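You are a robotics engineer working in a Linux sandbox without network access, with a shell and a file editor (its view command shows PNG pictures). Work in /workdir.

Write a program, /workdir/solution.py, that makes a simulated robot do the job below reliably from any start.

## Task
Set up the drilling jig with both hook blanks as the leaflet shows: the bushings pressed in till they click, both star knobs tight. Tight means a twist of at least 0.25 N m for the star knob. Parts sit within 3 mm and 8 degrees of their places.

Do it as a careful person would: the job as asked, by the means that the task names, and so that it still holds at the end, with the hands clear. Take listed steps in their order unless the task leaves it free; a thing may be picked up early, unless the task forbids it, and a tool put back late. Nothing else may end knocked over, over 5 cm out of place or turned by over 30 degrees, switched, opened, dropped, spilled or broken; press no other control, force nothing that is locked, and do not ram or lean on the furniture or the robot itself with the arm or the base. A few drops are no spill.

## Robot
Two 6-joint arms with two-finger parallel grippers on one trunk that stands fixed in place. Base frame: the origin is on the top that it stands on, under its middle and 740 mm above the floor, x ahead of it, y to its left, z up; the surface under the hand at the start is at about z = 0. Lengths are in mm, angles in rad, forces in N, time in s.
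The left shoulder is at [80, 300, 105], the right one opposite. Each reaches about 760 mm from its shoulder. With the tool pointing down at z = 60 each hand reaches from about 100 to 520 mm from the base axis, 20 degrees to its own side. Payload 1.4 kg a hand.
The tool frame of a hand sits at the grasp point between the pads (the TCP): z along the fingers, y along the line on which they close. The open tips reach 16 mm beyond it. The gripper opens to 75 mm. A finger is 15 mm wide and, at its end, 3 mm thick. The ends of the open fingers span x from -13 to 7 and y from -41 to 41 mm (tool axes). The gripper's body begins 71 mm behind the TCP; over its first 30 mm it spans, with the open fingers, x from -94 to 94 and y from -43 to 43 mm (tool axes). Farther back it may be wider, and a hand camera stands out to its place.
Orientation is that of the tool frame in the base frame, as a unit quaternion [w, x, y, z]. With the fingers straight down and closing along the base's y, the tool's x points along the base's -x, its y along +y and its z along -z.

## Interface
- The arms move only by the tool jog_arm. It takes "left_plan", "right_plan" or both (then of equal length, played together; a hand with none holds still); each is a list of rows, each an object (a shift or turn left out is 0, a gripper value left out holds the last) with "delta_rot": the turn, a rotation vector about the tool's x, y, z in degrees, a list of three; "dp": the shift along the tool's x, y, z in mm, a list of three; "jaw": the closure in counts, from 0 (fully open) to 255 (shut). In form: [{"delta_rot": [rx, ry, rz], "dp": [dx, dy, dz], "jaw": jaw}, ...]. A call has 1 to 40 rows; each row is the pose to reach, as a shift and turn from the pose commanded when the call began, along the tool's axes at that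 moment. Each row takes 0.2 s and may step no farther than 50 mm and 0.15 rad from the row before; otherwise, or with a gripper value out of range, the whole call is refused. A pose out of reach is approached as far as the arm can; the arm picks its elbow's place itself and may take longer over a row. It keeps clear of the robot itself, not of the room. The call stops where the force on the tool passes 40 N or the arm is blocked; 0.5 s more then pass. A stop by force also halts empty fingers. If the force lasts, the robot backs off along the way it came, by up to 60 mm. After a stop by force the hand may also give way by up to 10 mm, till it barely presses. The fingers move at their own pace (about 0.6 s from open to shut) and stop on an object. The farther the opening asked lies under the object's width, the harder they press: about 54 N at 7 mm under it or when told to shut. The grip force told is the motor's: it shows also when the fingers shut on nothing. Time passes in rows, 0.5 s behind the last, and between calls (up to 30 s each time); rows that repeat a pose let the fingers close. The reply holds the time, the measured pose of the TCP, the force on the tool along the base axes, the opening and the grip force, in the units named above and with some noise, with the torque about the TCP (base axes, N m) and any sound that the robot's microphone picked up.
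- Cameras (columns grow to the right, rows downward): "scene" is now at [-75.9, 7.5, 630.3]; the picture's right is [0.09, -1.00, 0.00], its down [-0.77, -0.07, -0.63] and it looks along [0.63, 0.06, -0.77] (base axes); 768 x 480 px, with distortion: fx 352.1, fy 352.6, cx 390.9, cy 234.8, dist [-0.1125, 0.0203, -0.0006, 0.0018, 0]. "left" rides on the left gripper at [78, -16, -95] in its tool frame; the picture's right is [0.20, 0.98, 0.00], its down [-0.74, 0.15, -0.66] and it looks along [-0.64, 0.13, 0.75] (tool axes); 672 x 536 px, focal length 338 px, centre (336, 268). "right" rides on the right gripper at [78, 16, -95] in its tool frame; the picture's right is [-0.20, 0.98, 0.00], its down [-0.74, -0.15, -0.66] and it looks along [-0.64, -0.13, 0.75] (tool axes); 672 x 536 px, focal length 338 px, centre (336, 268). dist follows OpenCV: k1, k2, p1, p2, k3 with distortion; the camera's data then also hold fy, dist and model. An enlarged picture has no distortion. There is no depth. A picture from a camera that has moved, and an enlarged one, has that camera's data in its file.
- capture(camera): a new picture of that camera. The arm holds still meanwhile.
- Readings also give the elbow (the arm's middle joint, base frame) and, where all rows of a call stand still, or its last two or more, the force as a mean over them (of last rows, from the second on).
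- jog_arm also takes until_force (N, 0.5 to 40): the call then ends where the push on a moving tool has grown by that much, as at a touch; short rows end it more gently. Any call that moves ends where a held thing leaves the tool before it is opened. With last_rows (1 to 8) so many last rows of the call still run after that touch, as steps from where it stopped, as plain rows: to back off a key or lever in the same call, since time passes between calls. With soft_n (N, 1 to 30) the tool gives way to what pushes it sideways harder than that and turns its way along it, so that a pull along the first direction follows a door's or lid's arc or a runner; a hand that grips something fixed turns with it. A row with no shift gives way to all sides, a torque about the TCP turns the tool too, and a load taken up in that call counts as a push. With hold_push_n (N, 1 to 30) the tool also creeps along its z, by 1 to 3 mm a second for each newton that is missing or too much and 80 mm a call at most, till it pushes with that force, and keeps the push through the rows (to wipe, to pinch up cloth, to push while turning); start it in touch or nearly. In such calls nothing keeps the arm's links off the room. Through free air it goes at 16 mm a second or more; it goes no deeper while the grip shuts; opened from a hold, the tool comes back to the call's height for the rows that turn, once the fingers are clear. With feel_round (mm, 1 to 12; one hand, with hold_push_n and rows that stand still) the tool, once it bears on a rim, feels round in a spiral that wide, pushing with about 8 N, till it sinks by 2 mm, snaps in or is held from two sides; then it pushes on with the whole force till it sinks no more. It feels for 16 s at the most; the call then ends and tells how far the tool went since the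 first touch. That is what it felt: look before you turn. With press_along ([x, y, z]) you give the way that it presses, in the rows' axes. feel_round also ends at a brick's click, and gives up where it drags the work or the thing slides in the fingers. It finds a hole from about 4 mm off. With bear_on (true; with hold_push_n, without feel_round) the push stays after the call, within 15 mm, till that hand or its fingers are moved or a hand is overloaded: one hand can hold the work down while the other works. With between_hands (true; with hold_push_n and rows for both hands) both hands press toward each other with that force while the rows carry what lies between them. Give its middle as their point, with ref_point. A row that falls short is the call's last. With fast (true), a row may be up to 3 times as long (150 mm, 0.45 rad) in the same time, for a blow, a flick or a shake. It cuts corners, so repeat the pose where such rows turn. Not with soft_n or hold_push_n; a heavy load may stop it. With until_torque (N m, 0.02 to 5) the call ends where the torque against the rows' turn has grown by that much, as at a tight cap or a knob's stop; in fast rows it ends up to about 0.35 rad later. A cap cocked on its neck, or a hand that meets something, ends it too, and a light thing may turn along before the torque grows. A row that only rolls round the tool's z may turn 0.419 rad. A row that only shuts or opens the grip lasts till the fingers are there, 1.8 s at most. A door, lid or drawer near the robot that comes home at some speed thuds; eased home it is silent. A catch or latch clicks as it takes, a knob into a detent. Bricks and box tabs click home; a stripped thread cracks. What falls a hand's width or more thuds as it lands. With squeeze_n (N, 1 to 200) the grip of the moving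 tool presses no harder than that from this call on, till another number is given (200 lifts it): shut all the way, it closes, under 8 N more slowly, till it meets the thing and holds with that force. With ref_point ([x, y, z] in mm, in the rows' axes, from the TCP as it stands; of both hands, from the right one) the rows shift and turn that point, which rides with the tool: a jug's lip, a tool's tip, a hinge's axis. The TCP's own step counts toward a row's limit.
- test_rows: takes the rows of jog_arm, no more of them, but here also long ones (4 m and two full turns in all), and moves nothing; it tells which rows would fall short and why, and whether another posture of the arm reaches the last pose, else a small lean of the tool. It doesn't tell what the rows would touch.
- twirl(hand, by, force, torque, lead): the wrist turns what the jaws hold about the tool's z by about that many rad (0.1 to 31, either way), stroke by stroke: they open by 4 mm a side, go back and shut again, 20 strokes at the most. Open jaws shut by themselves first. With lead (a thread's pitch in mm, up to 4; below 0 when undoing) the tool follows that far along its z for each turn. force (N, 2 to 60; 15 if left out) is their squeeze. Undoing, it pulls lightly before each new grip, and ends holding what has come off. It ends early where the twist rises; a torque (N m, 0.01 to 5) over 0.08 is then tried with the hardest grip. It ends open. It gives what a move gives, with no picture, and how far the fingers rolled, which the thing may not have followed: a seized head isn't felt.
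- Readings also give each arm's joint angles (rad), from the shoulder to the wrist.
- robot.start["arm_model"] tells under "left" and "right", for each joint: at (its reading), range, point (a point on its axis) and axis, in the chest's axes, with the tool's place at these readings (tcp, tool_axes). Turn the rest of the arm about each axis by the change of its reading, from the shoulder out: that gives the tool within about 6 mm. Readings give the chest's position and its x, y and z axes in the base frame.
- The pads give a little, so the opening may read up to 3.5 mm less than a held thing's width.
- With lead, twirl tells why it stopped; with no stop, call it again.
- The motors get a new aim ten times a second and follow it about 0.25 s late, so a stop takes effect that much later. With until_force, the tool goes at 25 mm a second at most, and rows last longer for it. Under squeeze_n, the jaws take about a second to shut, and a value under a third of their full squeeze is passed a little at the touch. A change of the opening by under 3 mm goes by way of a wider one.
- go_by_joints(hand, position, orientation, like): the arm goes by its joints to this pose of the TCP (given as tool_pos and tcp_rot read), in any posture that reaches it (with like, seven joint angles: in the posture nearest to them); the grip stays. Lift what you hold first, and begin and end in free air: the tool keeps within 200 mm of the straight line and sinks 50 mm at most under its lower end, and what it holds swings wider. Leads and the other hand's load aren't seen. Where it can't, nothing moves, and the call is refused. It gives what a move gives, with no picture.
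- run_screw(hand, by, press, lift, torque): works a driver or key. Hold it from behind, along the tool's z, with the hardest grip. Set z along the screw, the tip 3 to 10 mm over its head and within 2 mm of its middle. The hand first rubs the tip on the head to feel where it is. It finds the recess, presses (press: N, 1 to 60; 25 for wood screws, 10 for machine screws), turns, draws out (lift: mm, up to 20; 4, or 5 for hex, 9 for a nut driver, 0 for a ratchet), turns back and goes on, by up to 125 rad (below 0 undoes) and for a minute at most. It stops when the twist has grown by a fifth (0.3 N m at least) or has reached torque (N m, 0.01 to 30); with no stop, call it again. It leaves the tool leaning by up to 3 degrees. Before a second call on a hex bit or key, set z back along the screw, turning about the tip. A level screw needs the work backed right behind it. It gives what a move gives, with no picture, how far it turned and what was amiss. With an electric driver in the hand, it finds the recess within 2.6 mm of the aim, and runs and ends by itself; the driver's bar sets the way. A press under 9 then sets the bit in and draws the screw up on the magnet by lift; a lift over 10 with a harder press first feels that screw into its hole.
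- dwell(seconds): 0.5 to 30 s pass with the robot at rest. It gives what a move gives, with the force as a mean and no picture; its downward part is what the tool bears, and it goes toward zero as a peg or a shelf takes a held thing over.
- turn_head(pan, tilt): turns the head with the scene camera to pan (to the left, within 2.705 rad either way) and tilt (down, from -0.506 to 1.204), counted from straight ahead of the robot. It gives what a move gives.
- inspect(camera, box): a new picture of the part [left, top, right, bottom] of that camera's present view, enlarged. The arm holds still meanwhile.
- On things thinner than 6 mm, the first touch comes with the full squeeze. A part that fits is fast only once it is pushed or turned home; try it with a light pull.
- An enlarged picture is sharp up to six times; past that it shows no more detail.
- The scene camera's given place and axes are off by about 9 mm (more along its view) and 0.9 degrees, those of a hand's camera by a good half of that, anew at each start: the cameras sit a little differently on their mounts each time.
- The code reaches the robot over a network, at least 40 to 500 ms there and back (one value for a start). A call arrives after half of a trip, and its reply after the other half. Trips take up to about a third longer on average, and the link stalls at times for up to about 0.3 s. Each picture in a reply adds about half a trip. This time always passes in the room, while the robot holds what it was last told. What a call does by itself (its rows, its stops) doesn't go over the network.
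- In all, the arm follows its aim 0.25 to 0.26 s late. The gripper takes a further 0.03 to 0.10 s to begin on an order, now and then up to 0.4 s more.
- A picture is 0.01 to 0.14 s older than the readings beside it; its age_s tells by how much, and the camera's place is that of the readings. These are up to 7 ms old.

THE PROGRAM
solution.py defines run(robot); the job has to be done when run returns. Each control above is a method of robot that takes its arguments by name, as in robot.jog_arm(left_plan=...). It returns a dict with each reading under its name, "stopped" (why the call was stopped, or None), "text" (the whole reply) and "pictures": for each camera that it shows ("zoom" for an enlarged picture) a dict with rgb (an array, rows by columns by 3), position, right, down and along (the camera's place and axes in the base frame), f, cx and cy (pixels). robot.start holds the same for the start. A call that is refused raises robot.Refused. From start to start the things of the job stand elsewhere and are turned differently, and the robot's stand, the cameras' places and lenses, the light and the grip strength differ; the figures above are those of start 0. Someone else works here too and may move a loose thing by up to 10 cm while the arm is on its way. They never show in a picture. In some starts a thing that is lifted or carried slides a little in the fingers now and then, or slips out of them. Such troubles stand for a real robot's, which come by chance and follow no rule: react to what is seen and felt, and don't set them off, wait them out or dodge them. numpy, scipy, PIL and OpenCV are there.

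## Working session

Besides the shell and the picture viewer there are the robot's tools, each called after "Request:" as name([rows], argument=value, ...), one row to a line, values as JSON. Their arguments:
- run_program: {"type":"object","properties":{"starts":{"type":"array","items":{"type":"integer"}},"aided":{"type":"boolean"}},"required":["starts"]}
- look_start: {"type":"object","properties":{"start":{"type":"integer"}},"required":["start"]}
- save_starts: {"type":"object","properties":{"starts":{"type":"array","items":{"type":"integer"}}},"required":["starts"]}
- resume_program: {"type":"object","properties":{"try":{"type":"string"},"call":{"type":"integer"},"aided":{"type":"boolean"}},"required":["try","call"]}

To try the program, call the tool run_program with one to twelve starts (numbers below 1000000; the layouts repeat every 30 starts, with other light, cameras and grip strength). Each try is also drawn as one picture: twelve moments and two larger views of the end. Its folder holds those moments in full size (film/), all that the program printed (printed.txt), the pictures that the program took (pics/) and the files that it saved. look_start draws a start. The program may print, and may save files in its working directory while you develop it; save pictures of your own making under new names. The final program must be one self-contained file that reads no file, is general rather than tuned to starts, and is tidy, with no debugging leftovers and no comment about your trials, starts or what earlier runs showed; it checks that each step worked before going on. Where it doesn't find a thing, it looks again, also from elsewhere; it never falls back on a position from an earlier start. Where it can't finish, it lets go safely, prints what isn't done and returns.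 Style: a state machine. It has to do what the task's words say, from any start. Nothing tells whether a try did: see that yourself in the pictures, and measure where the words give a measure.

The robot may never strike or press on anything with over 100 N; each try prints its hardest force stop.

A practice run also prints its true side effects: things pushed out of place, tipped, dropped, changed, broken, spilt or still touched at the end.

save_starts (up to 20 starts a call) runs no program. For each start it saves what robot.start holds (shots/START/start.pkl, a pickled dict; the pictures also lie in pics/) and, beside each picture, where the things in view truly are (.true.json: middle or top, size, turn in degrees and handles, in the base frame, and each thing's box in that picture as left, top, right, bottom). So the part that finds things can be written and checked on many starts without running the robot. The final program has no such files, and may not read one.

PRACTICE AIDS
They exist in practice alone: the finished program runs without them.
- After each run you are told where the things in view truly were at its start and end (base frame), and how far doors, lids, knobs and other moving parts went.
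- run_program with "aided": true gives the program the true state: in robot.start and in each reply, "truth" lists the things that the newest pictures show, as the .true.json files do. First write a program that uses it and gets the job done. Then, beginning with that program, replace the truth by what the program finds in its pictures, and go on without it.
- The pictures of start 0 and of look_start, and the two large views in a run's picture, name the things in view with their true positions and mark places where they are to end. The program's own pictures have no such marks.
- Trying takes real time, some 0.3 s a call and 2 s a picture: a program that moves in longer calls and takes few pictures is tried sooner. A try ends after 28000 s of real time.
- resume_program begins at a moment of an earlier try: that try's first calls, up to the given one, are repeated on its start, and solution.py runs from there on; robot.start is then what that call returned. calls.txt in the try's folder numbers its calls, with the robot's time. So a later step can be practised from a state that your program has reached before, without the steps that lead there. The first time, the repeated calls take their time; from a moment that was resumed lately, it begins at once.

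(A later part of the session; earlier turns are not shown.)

```bash
cd /workdir && head -42 runs/009_start8/printed.txt
```

```text
start cmd [0. 0. 0.] err [ 1.   0.5 -0.2] dq [-0.11  0.19 -0.21  0.11  0.09 -0.06] F [2.4, -0.8, 1.2]
up cmd [0. 0. 4.] err [ 0.9  0.1 -1.4] dq [-0.05  0.11  0.17 -0.32  0.11  0.01] F [-1.1, 0.1, -1.6]
dn cmd [0. 0. 0.] err [ 0.   0.6 -0.5] dq [-0.03  0.11 -0.03  0.12  0.1   0.01] F [0.7, -0.2, 1.4]
up cmd [0. 0. 4.] err [ 1.   0.2 -1. ] dq [-0.07  0.12  0.07 -0.22  0.1  -0.02] F [-1.1, -0.5, -1.4]
dn cmd [0. 0. 0.] err [0.2 0.6 0.2] dq [-0.05  0.14 -0.24  0.29  0.09 -0.01] F [0.5, -0.8, 1.8]
up cmd [0. 0. 4.] err [ 0.3  0.4 -2.2] dq [-0.03  0.07  0.4  -0.4   0.1   0.02] F [-0.2, 0.2, -1.5]
dn cmd [0. 0. 0.] err [ 0.   1.  -0.4] dq [-0.09  0.06  0.01  0.13  0.1   0.12] F [1.0, -2.1, 0.8]
up cmd [0. 0. 4.] err [ 0.8  0.1 -1.5] dq [ 0.01 -0.01  0.37 -0.5   0.24  0.06] F [-0.2, 0.8, -1.2]
dn cmd [0. 0. 0.] err [-0.3  1.   0. ] dq [ 0.    0.   -0.    0.2   0.22  0.03] F [2.1, -1.2, 1.1]
up cmd [0. 0. 4.] err [ 0.7  0.7 -1.3] dq [-0.11  0.    0.29 -0.33  0.11  0.1 ] F [-0.8, -0.1, -1.9]
dn cmd [0. 0. 0.] err [0.  0.9 0.7] dq [-0.07  0.07 -0.25  0.38  0.09 -0.02] F [2.2, -2.9, 0.9]
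x cmd [0.25 0.   0.  ] err [-0.25  1.    0.6 ] dq [-0.06  0.01 -0.15  0.34  0.09 -0.01] F [1.4, -1.2, 1.5]
x cmd [0.5 0.  0. ] err [-0.5  1.   0.6] dq [-0.03 -0.04 -0.08  0.32  0.1   0.01] F [1.3, -1.1, 0.7]
x cmd [0.75 0.   0.  ] err [-0.75  0.8   0.5 ] dq [ 0.02 -0.06 -0.04  0.28  0.11  0.06] F [-0.4, -1.1, 0.5]
x cmd [1. 0. 0.] err [-0.7  1.3  0.6] dq [-0.06 -0.11  0.01  0.29  0.11  0.14] F [2.1, -2.0, 0.9]
x cmd [1.25 0.   0.  ] err [-1.05  1.3   0.5 ] dq [-0.03 -0.17  0.12  0.24  0.11  0.18] F [0.9, -1.3, 0.9]
x cmd [1.5 0.  0. ] err [-1.3  1.3  0.5] dq [-0.   -0.22  0.18  0.22  0.12  0.2 ] F [-0.2, -1.4, 0.3]
x cmd [1.75 0.   0.  ] err [-1.55  1.3   0.5 ] dq [ 0.02 -0.27  0.24  0.2   0.12  0.22] F [1.3, -1.0, 1.3]
x cmd [2. 0. 0.] err [-1.   0.8  0.7] dq [ 0.03 -0.1  -0.03  0.31  0.12  0.23] F [-1.7, 1.3, -1.1]
x cmd [2.25 0.   0.  ] err [-1.15  0.8   0.7 ] dq [ 0.04 -0.12  0.01  0.3   0.13  0.25] F [-1.9, 1.8, -1.9]
x cmd [2.5 0.  0. ] err [-0.5  0.4  0.8] dq [ 0.03 -0.06 -0.1   0.22  0.13  0.24] F [-3.6, 2.0, -0.9]
x cmd [2.75 0.   0.  ] err [-0.65  0.4   0.8 ] dq [ 0.05 -0.09 -0.06  0.21  0.13  0.26] F [-2.0, 1.6, -1.5]
x cmd [3. 0. 0.] err [-0.9  0.4  0.9] dq [ 0.07 -0.13 -0.02  0.22  0.14  0.28] F [-2.5, 0.9, -0.5]
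up cmd [0. 0. 8.] err [-0.1 -0.2 -2. ] dq [ 0.09  0.06  0.37 -0.36  0.11 -0.02] F [-0.2, 0.4, -1.4]
slow cmd [0. 0. 0.] err [-0.7  0.4  0. ] dq [ 0.07  0.01 -0.01  0.2   0.11  0.02] F [2.0, -0.3, 1.0]
up cmd [0. 0. 8.] err [ 0.6 -0.7 -1. ] dq [ 0.09  0.04  0.17 -0.38  0.12 -0.01] F [-1.3, 1.5, -1.9]
slow cmd [0. 0. 0.] err [-0.6  0.1  0.8] dq [ 0.09  0.07 -0.27  0.4   0.11  0.04] F [0.3, 0.0, 0.4]
up cmd [0. 0. 8.] err [ 0.9  0.1 -0.8] dq [-0.05 -0.    0.19 -0.34  0.12  0.01] F [-0.8, 0.1, -1.4]
slow cmd [0. 0. 0.] err [-0.3  1.1  0.6] dq [-0.06 -0.02 -0.12  0.33  0.09 -0.02] F [0.4, -1.6, 1.5]
up cmd [0. 0. 8.] err [ 0.5  0.  -0.9] dq [ 0.   -0.06  0.29 -0.39  0.12  0.06] F [-2.0, 1.7, -2.4]
slow cmd [0. 0. 0.] err [-1.5  0.5 -0.2] dq [ 0.19 -0.16  0.26  0.08  0.23  0.06] F [2.3, -1.2, 0.2]
same cmd [0. 0. 0.] err [-1.3  0.4 -0.3] dq [ 0.18 -0.11  0.22  0.08  0.23  0.05] F [1.3, -0.1, 0.6]
same cmd [0. 0. 0.] err [-1.3  0.4 -0.3] dq [ 0.18 -0.11  0.22  0.08  0.23  0.05] F [2.2, -0.5, 0.2]
same cmd [0. 0. 0.] err [-1.3  0.5 -0.3] dq [ 0.17 -0.12  0.23  0.07  0.23  0.04] F [0.8, -1.0, 0.4]
up cmd [0. 0. 8.] err [ 0.7 -0.3 -0.5] dq [ 0.02  0.02  0.09 -0.27  0.13  0.08] F [-0.3, 0.0, 0.3]
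hold cmd [0. 0. 0.] err [-0.6 -0.1  1.2] dq [ 0.12 -0.03 -0.23  0.33  0.12  0.01] F [-0.2, -0.9, 0.8]
up cmd [0. 0. 8.] err [ 0.4 -0.3 -0.2] dq [ 0.06 -0.04  0.11 -0.22  0.12 -0.04] F [-1.7, 1.7, -1.9]
hold cmd [0. 0. 0.] err [-0.8  0.9  1. ] dq [ 0.01 -0.08 -0.12  0.39  0.1   0.05] F [1.1, -0.9, 0.0]
up cmd [0. 0. 8.] err [ 0.5 -0.1 -0.3] dq [ 0.02 -0.16  0.29 -0.4   0.13  0.08] F [-2.0, 1.9, -1.9]
hold cmd [0. 0. 0.] err [-0.9 -0.2  1.4] dq [ 0.16 -0.07 -0.22  0.36  0.12  0.05] F [0.2, -0.2, 1.1]
up cmd [0. 0. 8.] err [-0.2 -0.5 -0.4] dq [ 0.14 -0.02  0.11 -0.15  0.13  0.03] F [-0.1, 0.0, -0.6]
hold cmd [0. 0. 0.] err [-1.1  1.3  0.1] dq [ 0.04 -0.19  0.23  0.15  0.22  0.07] F [2.8, -0.9, 1.3]
```

```bash
cd /workdir; wc -l src/*.py dev/*.py tools/*.py; ls runs | tail -20
```

```text
   98 src/a_math.py
  121 src/b_shape.py
  226 src/c_models.py
  267 src/d_vision.py
   74 src/e_world.py
  266 src/f_arm.py
  102 src/g_plan.py
   16 src/h_find.py
   77 src/i_sight.py
  189 src/j_job.py
   23 dev/aided.py
   96 dev/log.py
    6 tools/build.py
   69 tools/bundle.py
   20 tools/dev.py
   54 tools/fingerfit.py
   44 tools/geom.py
   23 tools/kincheck.py
   35 tools/kinfit.py
   38 tools/kinfit2.py
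   15 tools/mont.py
   11 tools/summ.py
 1870 total
001_start0
003_start0
004_start0
004_start13
004_start8
005_start12
005_start8
006_start8
007_start8
008_start8
009_start8
```

```bash
cd /workdir; cat src/a_math.py src/b_shape.py src/c_models.py
```

```text
"""Sets up the drilling jig as its leaflet shows.

All that is known of the room is kept as solids in the frame of the build
board. Cameras, arms and parts are located by fitting these solids to the edges
in the pictures, and each part is steered onto its seat under the hand's camera.
"""

import enum
import math
from dataclasses import dataclass

import cv2
import numpy as np
from scipy.spatial import ConvexHull
from scipy.spatial.transform import Rotation

# ---------------------------------------------------------------------------
# Poses (4 x 4 matrices, millimetres)
# ---------------------------------------------------------------------------

DEG = math.pi / 180
UP = np.array([0.0, 0.0, 1.0])
X, Y, Z = 0, 1, 2
inv = np.linalg.inv
norm = np.linalg.norm


class Trouble(Exception):
    """A step did not go as intended."""


def pose(position=(0, 0, 0), rotation=None):
    T = np.eye(4)
    T[:3, 3] = position
    if rotation is not None:
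        T[:3, :3] = rotation
    return T


def shift(x=0.0, y=0.0, z=0.0):
    return pose((x, y, z))


def turn(axis, angle):
    """Rotation about X, Y or Z; an array of angles gives an array of poses."""
    c, s = np.cos(angle), np.sin(angle)
    i, j = (axis + 1) % 3, (axis + 2) % 3
    T = np.zeros(np.shape(angle) + (4, 4)) + np.eye(4)
    T[..., i, i], T[..., i, j], T[..., j, i], T[..., j, j] = c, -s, s, c
    return T


def rot_matrix(vector):
    return cv2.Rodrigues(np.asarray(vector, float))[0]


def rot_vector(T):
    return Rotation.from_matrix(T[..., :3, :3]).as_rotvec()


def about(point, vector, move=(0, 0, 0)):
    """Turn by a rotation vector about a point, then shift."""
    R = rot_matrix(vector)
    return pose(point - R @ point + move, R)


def apply(T, points):
    """Move points by a pose, or a list of points by each of many poses."""
    origin = T[:3, 3] if T.ndim == 2 else T[..., None, :3, 3]
    return np.asarray(points, float) @ np.swapaxes(T[..., :3, :3], -1, -2) + origin


def heading(T):
    return math.atan2(T[1, 0], T[0, 0])


def angle_between(a, b):
    return math.atan2(norm(np.cross(a, b)), np.dot(a, b))


def turn_onto(a, b):
    """The shortest rotation vector that takes direction a to direction b."""
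    axis = np.cross(a, b)
    return axis / max(norm(axis), 1e-12) * angle_between(a, b)


def gap(A, B):
    """Distance and angle between poses."""
    cos = (np.sum(A[..., :3, :3] * B[..., :3, :3], (-1, -2)) - 1) / 2
    return norm(A[..., :3, 3] - B[..., :3, 3], axis=-1), np.arccos(np.clip(cos, -1, 1))


def between(A, B, count):
    """Poses in so many even steps along the straight line from A to B."""
    vector, move = rot_vector(B @ inv(A)), B[:3, 3] - A[:3, 3]
    return np.array([about(A[:3, 3], vector * k, move * k) @ A for k in np.arange(1, count + 1) / count])



# ---------------------------------------------------------------------------
# Solids
# ---------------------------------------------------------------------------

# Log brightness, redness and blueness of each material, and their spreads.
PALETTE = {
    'unknown': (4.80, -0.10, -0.10, 3.00, 3.00, 3.00),
    'robot': (4.80, -0.10, -0.10, 3.00, 3.00, 3.00),
    'table': (5.00, -0.19, -0.02, 0.40, 0.08, 0.08),
    'paper': (5.30, -0.19, 0.00, 0.40, 0.10, 0.10),
    'board': (4.58, -0.41, -0.17, 0.40, 0.10, 0.09),
    'base': (5.15, -0.10, -0.17, 0.50, 0.09, 0.11),
    'cleat': (4.90, 0.00, -0.31, 0.50, 0.11, 0.13),
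    'fence': (4.37, 0.05, -0.20, 0.40, 0.15, 0.13),
    'red': (4.35, 0.64, -0.07, 0.50, 0.25, 0.15),
    'blank': (4.80, -0.07, -0.21, 0.60, 0.10, 0.14),
    'steel': (4.95, -0.15, -0.07, 0.55, 0.12, 0.13),
    'blue': (4.66, -0.55, 0.51, 0.40, 0.20, 0.20),
    'brass': (4.25, 0.03, -1.00, 0.60, 0.25, 0.35),
    'black': (4.00, -0.20, 0.00, 0.50, 0.12, 0.13),
    'finger': (3.90, -0.20, 0.03, 0.50, 0.11, 0.11),
}
MATERIALS = list(PALETTE)
COLOURS = np.array(list(PALETTE.values()), np.float32)


def rectangle(x0, x1, y0, y1):
    return np.array([(x0, y0), (x1, y0), (x1, y1), (x0, y1)], float)


def arc(x, y, radius, start, end, count):
    a = np.linspace(start, end, count) * DEG
    return np.stack([x + radius * np.cos(a), y + radius * np.sin(a)], 1)


def circle(radius, x=0.0, y=0.0, count=28):
    return arc(x, y, radius, 0, 360, count + 1)[:-1]


def inset(outline, by):
    """A counter-clockwise outline with its sides moved inward."""
    side = np.roll(outline, -1, 0) - outline
    inward = np.stack([-side[:, 1], side[:, 0]], 1) / norm(side, axis=1)[:, None]
    before = np.roll(inward, 1, 0)
    return outline + by * (inward + before) / (1 + np.sum(inward * before, 1))[:, None]


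def ring(outline, z):
    return np.column_stack([outline, np.full(len(outline), float(z))])


def walls(outline, z0, z1, bevel=0.0):
    """The rings of an upright prism, with bevelled rims if asked."""
    if not bevel:
        return [ring(outline, z0), ring(outline, z1)]
    rim = inset(outline, bevel)
    return [ring(rim, z0), ring(outline, z0 + abs(bevel)), ring(outline, z1 - abs(bevel)), ring(rim, z1)]


def turned(profile, x=0.0, y=0.0):
    """The rings of a lathe part from its (radius, z) profile."""
    return [ring(circle(r, x, y), z) for r, z in profile]


def block(material, x0, x1, y0, y1, z0, z1):
    return material, walls(rectangle(*sorted((x0, x1)), *sorted((y0, y1))), z0, z1), []


def lattice(low, high, spacing):
    """Points at most so far apart that fill a box."""
    axes = [np.linspace(a, b, math.ceil((b - a) / spacing) + 1) for a, b in zip(low, high)]
    return np.stack(np.meshgrid(*axes), -1).reshape(-1, len(axes))


class Shape:
    """Solids made of stacked rings, with sample points along their edges.

    Each solid is (material, rings, bores); a bore is a stack of rings too.
    """

    def __init__(self, solids, spacing=1.5):
        self.faces, materials, stacks = [], [], []
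        for material, rings, bores in solids:
            bottom, top = [], []
            for k, stack in enumerate([rings, *bores]):
                first = sum(len(r) for r in stacks)
                stacks.extend(stack)
                index = first + np.arange(len(stack) * len(stack[0])).reshape(len(stack), -1)
                index = index[:, ::-1] if k else index
                bottom.append(index[0, ::-1])
                top.append(index[-1])
                for low, high in zip(index, index[1:]):
                    quads = np.stack([low, np.roll(low, -1), np.roll(high, -1), high], 1)
                    self.faces.extend([quad] for quad in quads)
            self.faces.extend([bottom, top])
            materials.extend([MATERIALS.index(material)] * (len(self.faces) - len(materials)))
        self.vertices = np.vstack(stacks)
        self.materials = np.array(materials)
        corners = [self.vertices[loops[0]] for loops in self.faces]
        self.middles = np.array([c.mean(0) for c in corners])
        normals = np.array([np.cross(c, np.roll(c, -1, 0)).sum(0) for c in corners])
        self.normals = normals / norm(normals, axis=1)[:, None]
        self._sample_edges(spacing)

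    def _sample_edges(self, spacing):
        owner = {(a, b): k for k, loops in enumerate(self.faces) for loop in loops
                 for a, b in zip(loop, np.roll(loop, -1))}
        edges = np.array([(a, b, k, owner[b, a]) for (a, b), k in owner.items() if a < b])
        span = self.vertices[edges[:, 1]] - self.vertices[edges[:, 0]]
        length = norm(span, axis=1)
        counts = np.maximum(np.round(length / spacing), 1).astype(int)
        self.edge_of = np.repeat(np.arange(len(edges)), counts)
        self.fraction = np.concatenate([(np.arange(n) + 0.5) / n for n in counts])[:, None]
        self.ends = edges[self.edge_of, :2]
        self.sides = edges[self.edge_of, 2:]
        self.points = self.vertices[self.ends[:, 0]] + self.fraction * span[self.edge_of]
        self.tangents = (span / length[:, None])[self.edge_of]
        bend = np.sum(self.normals[self.sides[:, 0]] * self.normals[self.sides[:, 1]], 1)
        self.sharp = bend < math.cos(35 * DEG)

# ---------------------------------------------------------------------------
# The workplace, in the frame of the build board (origin on the table under its middle)
# ---------------------------------------------------------------------------

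BOTH = (1, -1)
BOARD_SIZE, BOARD_TOP = (260, 680), 11.0
BASE_TOP, STUD_TOP = 29.0, 70.0
STUD_X, STUD_Y = -5.0, 98.0
BASE_PLACE = shift(15)
LEAFLET_WIDTH, LEAFLET_DEPTH, LEAFLET_HEIGHT = 420.0, 150.0, 265.0

TABLE = Shape([block('table', -415, 370, -600, 600, -20, 0)], 200)
SURROUNDS = Shape([block('unknown', 355, 420, -700, 700, 0, 700), block('unknown', -480, 420, -700, -590, 0, 700),
                   block('unknown', -480, 420, 610, 700, 0, 80)], 200)
BOARD = Shape([block('board', -130, 130, -340, 340, 0, BOARD_TOP)], 2.5)
FITTINGS = Shape([solid for s in BOTH for solid in (
    block('cleat', -7, 37, s * 121, s * 131, BOARD_TOP, 19.2),
    block('cleat', 15 + s * 56, 15 + s * 66, -40, 40, BOARD_TOP, 19.2),
    block('cleat', s * 80, s * 88, 166, 234, BOARD_TOP, 19),
    block('cleat', s * 80, s * 88, -200, -160, BOARD_TOP, 19),
    ('cleat', walls(rectangle(s * 35 - 15, s * 35 + 15, -255, -225), BOARD_TOP, 22),
     [walls(circle(6.9, s * 35, -240), BOARD_TOP, 22)]))])
BASE = Shape([block('base', -55, 55, -120, 120, BOARD_TOP, BASE_TOP),
              block('fence', -38, -23.4, -79.8, 79.8, BASE_TOP - 1, 34.1),
              *(('steel', turned([(3.95, BASE_TOP), (3.95, STUD_TOP - 0.9), (3.05, STUD_TOP)], STUD_X, s * STUD_Y), [])
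                for s in BOTH)])
LEAFLET = Shape([('paper', [ring(rectangle(x, x + 4, -LEAFLET_WIDTH / 2, LEAFLET_WIDTH / 2), z)
                            for x, z in ((0, 0), (LEAFLET_DEPTH, LEAFLET_HEIGHT))], [])], 4)

# ---------------------------------------------------------------------------
# The robot's outward shape
# ---------------------------------------------------------------------------

POST = Shape([('robot', turned([(58, 0), (58, 20), (36, 24), (36, 480)]), [])], 200)
PEDESTAL = Shape([('robot', turned([(50, -105), (50, 60)]), []), block('robot', -38, 38, -104, 104, -105, -101)], 200)
LIMBS = [Shape([block('robot', *box)], 200) for box in (
    (-45, 45, -48, 48, -40, 310), (-45, 285, -45, 45, -40, 105), (-40, 40, -45, 45, -110, 40), (-95, 95, -50, 50, -190, 16))]

TIP = 16.0
FULL_OPENING = 75.0
# Sections of a finger in the tool frame: z, back and front x, inner and outer y from the pad.
FINGER_SECTIONS = np.array([(-60.8, -88.0, 4.0, 5.45, 25.2), (-48.7, -63.4, 6.0, 3.07, 23.2),
                            (-11.4, -28.7, 6.66, 0.64, 7.05), (11.6, -8.7, 6.3, -0.25, 3.3),
                            (TIP, -3.4, 5.85, 0.0, 2.64)])
PALM = Shape([block('finger', -92, 4, -45, 45, -100, -70)], 200)


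def finger_shape(side, with_carriage):
    rings = [ring(rectangle(back, front, *sorted((side * inner, side * outer))), z)
             for z, back, front, inner, outer in FINGER_SECTIONS]
    carriage = [block('finger', -15.8, 6.3, -35.4 * side, 22.9 * side, -68.8, -63)] if with_carriage else []
    return Shape([('finger', rings, []), *carriage], 1.0)


FINGERS = {(side, carriage): finger_shape(side, carriage) for side in BOTH for carriage in (False, True)}


def finger_points(opening, levels):
    """Points on both fingers' sections at these levels."""
    points = []
    for z in levels:
        back, front, inner, outer = (np.interp(z, FINGER_SECTIONS[:, 0], column) for column in FINGER_SECTIONS.T[1:])
        points.append(lattice((back, inner + opening / 2, z), (front, outer + opening / 2, z), 7 - z / 8))
    points = np.vstack(points)
    return np.vstack([points, points * (1, -1, 1)])


def hand_points(side, opening):
    """Points on the fingertips, on the rest of the fingers, and on the body and its camera."""
    body = np.vstack([lattice((-92, -45, -100), (6, 45, -70), 30), lattice((-80, -36, -170), (-8, 36, -130), 40),
                      lattice((66, -14, -116), (94, 14, -90), 14) - (0, 16 * side, 0)])
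    return finger_points(opening, (TIP, 11.6, 6)), finger_points(opening, (-2, -11, -23, -36, -49, -61)), body


# ---------------------------------------------------------------------------
# The parts: their shapes, their symmetries and the ways to grip them
# ---------------------------------------------------------------------------

LEAN_STEP = 7.5 * DEG
LEANS = np.arange(0, 360, 7.5) * DEG


@dataclass
class Pinch:
    """The fingers close along an axis of the part through a centre, from any side round that axis."""
    centre: tuple
    axis: int
    width: float
    depths: tuple       # how far the tips may reach past the centre, best first
    seats: bool = True  # whether the part may go onto the jig from this grip


@dataclass
class Grip:
    tool: np.ndarray    # in the part's frame
    pinch: Pinch
    cost: float

    @property
    def opening(self):
        return min(self.pinch.width + 13, FULL_OPENING)


class Kind:
    """A kind of part. Its frame lies in its middle, with z up as it sits in the jig."""

    def __init__(self, name, material, solids, pieces, fold, pinches, rests, spacing=1.5):
        self.name, self.material = name, material
        self.shape = Shape(solids, spacing)
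        self.pieces = [np.vstack(rings) for rings in pieces]
        self.round = fold > 2
        self.twins = turn(Z, np.arange(fold) * 360 / fold * DEG)
        self.rests = rests
        self.size = np.ptp(self.shape.vertices, axis=0)
        self.radius = norm(self.shape.vertices, axis=1).max()
        self.bulk = lattice(-self.size / 2, self.size / 2, 10)
        hulls = [ConvexHull(piece).equations for piece in self.pieces]
        self.grips = [self._grip(pinch, flip, rank, lean, hulls) for pinch in pinches
                      for flip in (BOTH if fold == 1 else (1,)) for rank in range(len(pinch.depths)) for lean in LEANS]

    @staticmethod
    def _grip(pinch, flip, rank, lean, hulls):
        y, z = flip * np.eye(3)[pinch.axis], -np.eye(3)[Y if pinch.axis == Z else Z]
        square = pose(pinch.centre, np.stack([np.cross(y, z), y, z], 1))
        tool = square @ turn(Y, lean) @ shift(z=pinch.depths[rank] - TIP)
        fingers = apply(tool, finger_points(pinch.width + 4, (TIP, 10, 4, -2, -8, -14, -20, -30, -40)))
        blocked = any(np.any(np.all(fingers @ hull[:, :3].T + hull[:, 3] < 1, 1)) for hull in hulls)
        return Grip(tool, pinch, math.inf if blocked else 0.6 * rank + (0 if pinch.seats else 3))

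    def lowest(self, T):
        return apply(T, self.shape.vertices)[:, 2].min()

    def highest(self, T):
        return apply(T, self.shape.vertices)[:, 2].max()

    def clearance(self, T):
        """How far the fingers have to rise from a grip to be clear of the part."""
        return self.highest(T) - T[2, 3] + 12

    def nearest_twin(self, goal, T):
        """Of the poses that look just like the goal, the one that T reaches with the least turn."""
        if self.round:
            return pose(goal[:3, 3], rot_matrix(turn_onto(T[:3, 2], goal[:3, 2])) @ T[:3, :3])
        twins = goal @ self.twins
        return twins[np.argmin(gap(twins, T)[1])]


def nest_plate():
    outside = walls(rectangle(-112, 112, -26, 26), -4, 4)
    holes = [walls(circle(4.6, s * STUD_Y, -8), -4, 4) for s in BOTH]
    pocket = np.array([(-35.7, -20.7), (35.7, -20.7), (35.7, 20.7), (5, 20.7), (5, 4.7), (-35.7, 4.7)])
    pockets = [walls(pocket + (s * 43, 0), -4, 4) for s in BOTH]
    return Kind('nest plate', 'red', [('red', outside, holes + pockets)], [outside], 1,
                [Pinch((-2, 0, 0), Y, 52, (2.5, 1.2, 0, -1))], [np.eye(4)])


def guide_bar():
    outside = walls(rectangle(-112, 112, -14, 14), -5, 5)
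    holes = [walls(circle(r, s * x), -5, 5) for s in BOTH for r, x in ((4.3, STUD_Y), (6, 43))]
    return Kind('guide bar', 'steel', [('steel', outside, holes), block('blue', -26, 26, -8, 8, 4.8, 5.1)], [outside], 2,
                [Pinch((0, 0, 0), Y, 28, (3.3, 2, 0.5))], [np.eye(4)])


def hook_blank():
    heel, tip = arc(28, -13, 7, -90, 0, 6), arc(27.2, 12.2, 7.8, 0, 170, 11)
    outline = np.vstack([[(-35, -20)], heel, tip, arc(11.3, 12.7, 8.9, -12, -80, 5), [(10.5, 3.8), (-35, 3.8)]])
    shank, hook = np.vstack([[(-35, -20)], heel, [(35, 3.8), (-35, 3.8)]]), np.vstack([[(16, 3.8), (35, 3.8)], tip])
    pinches = [Pinch((-6, -8, 4.5), Y, 24, (3.8, 2.3, 0.8)), Pinch((0, -4.5, 0), X, 70, (5, 3), False),
               Pinch((0, -8, 0), Z, 19, (5,), False)]
    return Kind('hook blank', 'blank', [('blank', walls(outline, -9.4, 9.4), [])],
                [walls(shank, -9.4, 9.4), walls(hook, -9.4, 9.4)], 1, pinches, [np.eye(4), turn(X, 90 * DEG)], 1.0)


def drill_bushing():
    outside = turned([(5.4, -9), (6, -8.4), (6, 1), (9, 1), (9, 8.4), (8.4, 9)])
    bore = turned([(2.45, -9), (2.45, 8.1), (3.3, 9)])
    return Kind('drill bushing', 'brass', [('brass', outside, [bore])], [outside[1:3], outside[3:5]], 24,
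                [Pinch((0, 0, 5), Y, 18, (2.6, 1.3))], [np.eye(4), turn(Y, 90 * DEG)], 0.6)


def star_knob():
    def section(z, radius, lobes=0.0):
        a = np.arange(40) * 9 * DEG
        return ring(circle(1, count=40) * (radius + lobes * np.cos(5 * a))[:, None], z - 12.5)

    outside = [section(0, 10.3), section(10.5, 10.3), section(10.5, 16.5, 1.7), section(12.9, 19, 1.7),
               section(21.8, 19, 1.7), section(25, 16.5, 1.7)]
    return Kind('star knob', 'black', [('black', outside, [turned([(4.2, -12.5), (4.2, 12.5)])])],
                [outside[:2], outside[2:]], 20, [Pinch((0, 0, 5), Y, 40, (6.5, 3.5))], [np.eye(4), turn(Y, 90 * DEG)], 1.0)


PLATE, BLANK, BAR, BUSHING, KNOB = nest_plate(), hook_blank(), guide_bar(), drill_bushing(), star_knob()


@dataclass(eq=False)
class Thing:
    name: str
    shape: Shape
    pose: np.ndarray
    kind: Kind = None


@dataclass(eq=False)
class Seat:
    """A place in the jig, given in the frame of the base or of the part that carries it."""
    name: str
    kind: Kind
    host: str
    place: np.ndarray
    entry: float        # how far over its place the part first meets the jig
    let_go: float = 0.0  # how far over its place the fingers have to leave it
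    part: Thing = None
    done: bool = False


def leaflet_steps():
    """The seats in the leaflet's order, the left one of a pair first."""
    sides = (('left', 1), ('right', -1))
    return [
        Seat('nest plate', PLATE, 'base', shift(STUD_X + 8, 0, 33) @ turn(Z, -90 * DEG), 41, 4),
        *(Seat(f'{name} blank', BLANK, 'nest plate', shift(-43 * s, 0, 5.5), 8, 0.5) for name, s in sides),
        Seat('guide bar', BAR, 'base', shift(STUD_X, 0, 53) @ turn(Z, -90 * DEG), 22),
        *(Seat(f'{name} bushing', BUSHING, 'guide bar', shift(-43 * s, 0, 4), 10) for name, s in sides),
        *(Seat(f'{name} knob', KNOB, 'base', shift(STUD_X, STUD_Y * s, 70.5), 12) for name, s in sides)]
```

```bash
cd /workdir; cat src/d_vision.py src/e_world.py
```

```text
# ---------------------------------------------------------------------------
# Vision: solids are drawn where they are believed to be, and their edges are
# moved onto the edges of the picture
# ---------------------------------------------------------------------------

NEAR_PLANE = 15.0
TONE = np.array([[1 / 3, 1 / 3, 1 / 3], [1, -1, 0], [0, -1, 1]], np.float32)
CONTRAST = np.array([1.0, 1.3, 1.3], np.float32)


def tones(rgb):
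    """Log brightness, redness and blueness."""
    return np.log(np.asarray(rgb, np.float32) + 8) @ TONE.T


class View:
    """A picture without distortion, and the pose of the camera that took it."""

    def __init__(self, picture, camera_pose):
        self.rgb = cv2.GaussianBlur(np.asarray(picture['rgb'], np.float32), (0, 0), 0.6)
        self.height, self.width = self.rgb.shape[:2]
        self.f = float(picture['f'])
        self.centre = np.array([picture['cx'], picture['cy']], float) - 0.5
        self.pose = camera_pose
        self.cast = None

    def project(self, points):
        local = apply(inv(self.pose), points)
        return self.pixels(local), local[..., 2]

    def pixels(self, local):
        return local[..., :2] / np.maximum(local[..., 2:], 1e-3) * self.f + self.centre

    def rays(self, uv):
        uv = np.asarray(uv, float)
        return np.concatenate([(uv - self.centre) / self.f, np.ones(uv.shape[:-1] + (1,))], -1)

    def on_plane(self, uv, z):
        ray = self.rays(uv) @ self.pose[:3, :3].T
        return self.pose[:3, 3] + ray * (z - self.pose[2, 3]) / ray[..., 2:]

    def inside(self, uv, margin=0):
        return ((uv[..., 0] >= margin) & (uv[..., 0] <= self.width - 1 - margin)
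                & (uv[..., 1] >= margin) & (uv[..., 1] <= self.height - 1 - margin))


def clip_near(loop):
    if loop[:, 2].min() >= NEAR_PLANE:
        return loop
    kept = []
    for a, b in zip(loop, np.roll(loop, -1, 0)):
        if a[2] >= NEAR_PLANE:
            kept.append(a)
        if (a[2] >= NEAR_PLANE) != (b[2] >= NEAR_PLANE):
            kept.append(a + (b - a) * (NEAR_PLANE - a[2]) / (b[2] - a[2]))
    return np.array(kept).reshape(-1, 3)


class Drawing:
    """The face, body and material that each pixel of a view should show."""

    def __init__(self, view, bodies):
        self.view, self.names = view, list(bodies)
        self.face = np.zeros((view.height, view.width), np.int32)
        nearness = self.nearness = np.zeros(self.face.shape, np.float32)
        planes, owners, materials = [np.zeros((1, 3))], [[-1]], [[0]]
        across = ((np.arange(view.width) - view.centre[0]) / view.f).astype(np.float32)
        down = ((np.arange(view.height) - view.centre[1]) / view.f).astype(np.float32)[:, None]
        size, count = np.array([view.width, view.height]), 1
        for number, (shape, T) in enumerate(bodies.values()):
            M = inv(view.pose) @ T
            vertices, normals = apply(M, shape.vertices), shape.normals @ M[:3, :3].T
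            offsets = np.sum(normals * apply(M, shape.middles), 1)
            plane = (normals / np.minimum(offsets, -1e-6)[:, None]).astype(np.float32)
            uv, ahead = view.pixels(vertices), vertices[:, 2].min() >= NEAR_PLANE
            unseen = vertices[:, 2].max() < NEAR_PLANE or ahead and np.any((uv.max(0) < 0) | (uv.min(0) > size))
            for k in [] if unseen else np.flatnonzero(offsets < -1e-3):
                loops = [uv[loop] if ahead else view.pixels(clip_near(vertices[loop])) for loop in shape.faces[k]]
                if len(loops[0]) < 3:
                    continue
                u0, v0 = np.maximum(loops[0].min(0), 0).astype(int)
                u1, v1 = np.minimum(loops[0].max(0) + 2, size).astype(int)
                if u1 <= u0 or v1 <= v0:
                    continue
                mask = np.zeros((v1 - v0, u1 - u0), np.uint8)
                cv2.fillPoly(mask, [((p - (u0, v0)) * 16).astype(np.int32) for p in loops if len(p) > 2], 1, shift=4)
                near = plane[k, 0] * across[u0:u1] + (plane[k, 1] * down[v0:v1] + plane[k, 2])
                near = np.minimum(near, np.float32(1 / max(vertices[shape.faces[k][0], 2].min(), NEAR_PLANE)))
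                front = (mask > 0) & (near > nearness[v0:v1, u0:u1])
                nearness[v0:v1, u0:u1][front] = near[front]
                self.face[v0:v1, u0:u1][front] = count + k
            planes.append(plane)
            owners.append([number] * len(plane))
            materials.append(shape.materials)
            count += len(plane)
        self.planes, self.owners = np.vstack(planes), np.concatenate(owners)
        self.materials = np.concatenate(materials)

    def face_at(self, uv):
        u = np.clip(np.round(uv[:, 0]), 0, self.view.width - 1).astype(int)
        v = np.clip(np.round(uv[:, 1]), 0, self.view.height - 1).astype(int)
        return self.face[v, u]

    def mask(self, names):
        return np.isin(self.owners, [self.names.index(n) for n in names if n in self.names])[self.face]

    def colour_cast(self):
        """How the picture's tones differ from the nominal ones, judged on the large surfaces."""
        material = self.materials[self.face[::6, ::6]]
        large = np.isin(material, [MATERIALS.index(m) for m in ('table', 'board', 'base')])
        if large.sum() < 200:
            return np.zeros(3, np.float32)
        return np.median(tones(self.view.rgb[::6, ::6][large]) - COLOURS[material[large], :3], 0)


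def likeness(tone, material):
    """From 0 to 1: how well the tones suit the materials."""
    model = COLOURS[material]
    return np.exp(-0.5 * np.sum(((tone - model[..., :3]) / model[..., 3:]) ** 2, -1) / 2)


class Edges:
    """The visible edge points of some bodies in a view, and the picture's edges near each."""

    CHOICES = 4

    def __init__(self, drawing, bodies, names, spacing):
        view = self.view = drawing.view
        eye = view.pose[:3, 3]
        hand = drawing.mask([n for n in drawing.names if 'finger' in n and n not in names])
        hand = cv2.dilate(hand.astype(np.uint8), np.ones((7, 7), np.uint8))
        found = []
        for name in names:
            shape, T = bodies[name]
            sight = apply(inv(T), eye) - shape.points
            facing = np.einsum('nkj,nj->nk', shape.normals[shape.sides], sight) > 0
            index = np.flatnonzero((facing[:, 0] != facing[:, 1]) | (facing[:, 0] & shape.sharp))
            points = apply(T, shape.points[index])
            uv, depth = view.project(points)
            seen = view.inside(uv, 3) & (depth > NEAR_PLANE)
            index, points, uv, depth = index[seen], points[seen], uv[seen], depth[seen]
            along = view.project(points + 0.1 * shape.tangents[index] @ T[:3, :3].T)[0] - uv
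            normal = along[:, ::-1] * (-1, 1) / (norm(along, axis=1)[:, None] + 1e-9)
            faces = np.stack([drawing.face_at(uv + s * normal) for s in (-1.7, 1.7)], 1)
            behind = 1 / np.maximum(np.einsum('nkj,nj->nk', drawing.planes[faces], view.rays(uv)), 1e-6)
            clear = behind > depth[:, None] - 1.5 - 2 * depth[:, None] / view.f
            own = drawing.owners[faces] == drawing.names.index(name)
            keep = clear.any(1) & (clear | own).all(1) & own.any(1) & (norm(along, axis=1) > 0.015 * view.f / depth)
            keep &= hand[uv[:, 1].astype(int), uv[:, 0].astype(int)] == 0
            cell = np.column_stack([uv // spacing, shape.sides[index].min(1)])[keep]
            pick = np.flatnonzero(keep)[np.unique(cell, axis=0, return_index=True)[1]]
            sides = np.stack([drawing.materials[drawing.face_at(uv[pick] + s * normal[pick])] for s in (-2.5, 2.5)], 1)
            found.append((points[pick], uv[pick], normal[pick], sides))
        self.points, self.uv, self.normal, self.sides = map(np.concatenate, zip(*found))
        self.outline = self.sides[:, 0] != self.sides[:, 1]

    def search(self, reach):
        """Find the likeliest few edges within so many pixels of each point."""
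        view, count = self.view, len(self.uv)
        steps = np.arange(-reach - 3, reach + 4, dtype=np.float32)
        line = self.uv[:, None] + steps[None, :, None] * self.normal[:, None]
        aside = (self.normal[:, ::-1] * (1, -1))[:, None]
        rgb = sum(cv2.remap(view.rgb, (line + s * aside).astype(np.float32), None, cv2.INTER_LINEAR,
                            borderMode=cv2.BORDER_REPLICATE) for s in (-1.3, 0, 1.3)) / 3
        tone = tones(rgb) - view.cast
        contrast = norm((tone[:, 4:-2] - tone[:, 2:-4]) * CONTRAST, axis=2)
        before, after = (tone[:, :-6] + tone[:, 1:-5]) / 2, (tone[:, 6:] + tone[:, 5:-1]) / 2
        match = (0.05 + likeness(before, self.sides[:, :1])) * (0.05 + likeness(after, self.sides[:, 1:]))
        slope = norm(rgb[:, 4:-2] - rgb[:, 2:-4], axis=2)
        peak = np.zeros(slope.shape, bool)
        peak[:, 1:-1] = (slope[:, 1:-1] >= slope[:, :-2]) & (slope[:, 1:-1] > slope[:, 2:])
        score = peak * view.inside(line[:, 3:-3], 1) * match * contrast ** 3 / (contrast ** 3 + 0.13 ** 3)
        best = np.argsort(-score, 1)[:, :self.CHOICES]
        rows = np.arange(count)[:, None]
        a, b, c = (slope[rows, np.clip(best + d, 0, 2 * reach)] for d in (-1, 0, 1))
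        self.offsets = best - reach + np.clip(0.5 * (a - c) / np.minimum(a - 2 * b + c, -1e-6), -0.5, 0.5)
        self.scores = score[rows, best] * np.where(self.outline, 1.0, 0.5)[:, None]

    def linearise(self, D, pivot, axes):
        """Pixel shifts across the edges under the displacement D, and their rates of change."""
        points = apply(D, self.points)
        uv, depth = self.view.project(points)
        slant = np.sum(self.normal * (uv - self.view.centre), 1)
        push = np.column_stack([self.normal * self.view.f, -slant]) / depth[:, None] @ self.view.pose[:3, :3].T
        rates = np.hstack([push @ axes, np.cross(points - apply(D, pivot), push) @ axes])
        return np.sum((uv - self.uv) * self.normal, 1), rates


@dataclass
class Fit:
    move: np.ndarray        # displacement of the fitted bodies, in the world
    support: float          # share of their outline that the pictures confirm
    count: int              # number of outline points looked at
    information: np.ndarray  # what the pictures tell about the six parameters


def align(views, bodies, names, pivot, sigma, axes=np.eye(3), riders=()):
    """Displace the named bodies as one so that their edges meet those of the pictures.

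    sigma holds the doubt (mm along the axes, degrees about them through the pivot).
    Riders move along, but their edges do not count.
    """
    pivot, sigma = np.asarray(pivot, float), np.asarray(sigma, float) * np.repeat([1, DEG], 3)
    x, information, edges = np.zeros(6), np.diag(sigma ** -2), []
    rng = np.random.default_rng(0)

    def displacement(x):
        return about(pivot, axes @ x[3:], axes @ x[:3])

    def refine(x, back, widths):
        for width in widths:
            parts = [e.linearise(displacement(x) @ back, apply(inv(back), pivot), axes) for e in edges]
            moved, rates = map(np.concatenate, zip(*parts))
            miss = offsets - moved[:, None]
            share = scores * np.exp(-0.5 * (miss / width) ** 2)
            total = share.sum(1)
            weight = share / (total + 0.08)[:, None] / (1.5 * width) ** 2
            information = rates.T @ (rates * weight.sum(1)[:, None]) + np.diag(sigma ** -2)
            x = x + np.linalg.solve(information, rates.T @ (weight * miss).sum(1) - x / sigma ** 2)
        return x, information, total

    for stage in range(5):
        back = inv(displacement(x))
        placed = {n: (s, displacement(x) @ T if n in names or n in riders else T) for n, (s, T) in bodies.items()}
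        edges = []
        for view in views:
            drawing = Drawing(view, placed)
            view.cast = drawing.colour_cast()
            edges.append(Edges(drawing, placed, names, 5 if stage else 7))
        edges = [e for e in edges if len(e.uv)]
        if sum(len(e.uv) for e in edges) < 12:
            return Fit(np.eye(4), 0.0, 0, np.zeros((6, 6)))
        rates = np.vstack([e.linearise(np.eye(4), apply(displacement(x), pivot), axes)[1] for e in edges])
        if stage == 0:
            reach = int(np.clip(2.5 * np.percentile(norm(rates * sigma, axis=1), 80), 6, 90))
        for e in edges:
            e.search(reach)
        offsets, scores = np.vstack([e.offsets for e in edges]), np.vstack([e.scores for e in edges])
        starts, width = [x], min(reach / 3, 2.0)
        if stage == 0 and reach > 8:
            width = max(reach / 9, 2.0)
            starts += best_guesses(rng, rates, sigma, offsets, scores, width)
        widths = np.geomspace(width, max(width / 2.5, 0.6), 10)
        trials = [refine(start, back, widths) for start in starts]
        x, information, total = max(trials, key=lambda t: 0.3 * np.log(0.08 + t[2]).sum() - 0.5 * np.sum((t[0] / sigma) ** 2))
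        if reach <= 4:
            break
        reach = max(reach // 3, 4)
    outline = np.concatenate([e.outline for e in edges])
    support = float(np.mean(total[outline] > 0.05)) if outline.any() else 0.0
    return Fit(displacement(x), support, int(outline.sum()), information - np.diag(sigma ** -2))


def best_guesses(rng, rates, sigma, offsets, scores, width, count=5):
    """Draw displacements within the doubt and keep those that bring the most edges together."""
    some = rng.permutation(len(rates))[:250]
    guesses = rng.normal(size=(1500, 6)) * sigma * 1.2
    for spread in (0.3, None):
        miss = (offsets[some] - (guesses @ rates[some].T)[..., None]).astype(np.float32)
        merit = np.log(0.15 + np.sum(scores[some] * np.exp(-0.5 * (miss / (1.3 * width)) ** 2), 2)).sum(1)
        order = np.argsort(-merit)
        if spread is None:
            return list(guesses[order[:4 * count:4]])
        guesses = np.repeat(guesses[order[:30]], 30, 0) + rng.normal(size=(900, 6)) * sigma * spread


# ---------------------------------------------------------------------------
# What is where
# ---------------------------------------------------------------------------

class World:
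    """The things in the room, as far as they are known."""

    def __init__(self):
        self.things = {}
        self.seats = leaflet_steps()
        for name, shape in (('table', TABLE), ('board', BOARD), ('fittings', FITTINGS)):
            self.add(name, shape, np.eye(4))
        self.add('base', BASE, BASE_PLACE)

    def add(self, name, shape, T, kind=None):
        self.things[name] = Thing(name, shape, T, kind)
        return self.things[name]

    def add_part(self, kind, T):
        name = next(name for k in range(99) if (name := f'{kind.name} {k}') not in self.things)
        return self.add(name, kind.shape, T, kind)

    def remove(self, thing):
        del self.things[thing.name]

    def bodies(self, without=None):
        return {name: (thing.shape, thing.pose) for name, thing in self.things.items() if thing is not without}

    def seated(self):
        return [seat.part for seat in self.seats if seat.part]

    def loose(self, kind=None):
        return [thing for thing in self.things.values()
                if thing.kind and kind in (None, thing.kind) and thing not in self.seated()]

    def landmarks(self):
        return ['board', 'fittings', 'base', *(part.name for part in self.seated() if not part.kind.round)]

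    def host(self, seat):
        return next((other.part for other in self.seats if other.name == seat.host), self.things['base'])

    def seat_pose(self, seat):
        return self.host(seat).pose @ seat.place

    def terrain(self, without=None):
        return Terrain({**self.bodies(without), 'surrounds': (SURROUNDS, np.eye(4))})


class Terrain:
    """The height of everything, as seen from far above."""

    EYE, CELL = 20000.0, 2.0

    def __init__(self, bodies):
        picture = {'rgb': np.zeros((680, 440, 3)), 'f': self.EYE / self.CELL, 'cx': 240, 'cy': 340}
        self.view = View(picture, shift(z=self.EYE) @ turn(X, 180 * DEG))
        nearness = np.maximum(Drawing(self.view, bodies).nearness, 1 / self.EYE)
        self.maps = {0: (self.EYE - 1 / nearness.astype(float)).astype(np.float32)}

    def height(self, points, margin=0):
        """The top of all that lies within the margin of each point, sideways."""
        if margin not in self.maps:
            size = 2 * round(margin / self.CELL) + 1
            self.maps[margin] = cv2.dilate(self.maps[0], cv2.getStructuringElement(cv2.MORPH_ELLIPSE, (size, size)))
        scale = self.view.f / (self.EYE - points[..., 2])
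        u = np.clip(points[..., 0] * scale + self.view.centre[0] + 0.5, 0, self.view.width - 1)
        v = np.clip(self.view.centre[1] + 0.5 - points[..., 1] * scale, 0, self.view.height - 1)
        return self.maps[margin][v.astype(int), u.astype(int)]

    def room(self, points, sideways, below):
        """By how much the lowest of the points clears the margins; below zero it does not."""
        return (points[..., 2] - self.height(points, sideways)).min(-1) - below
```

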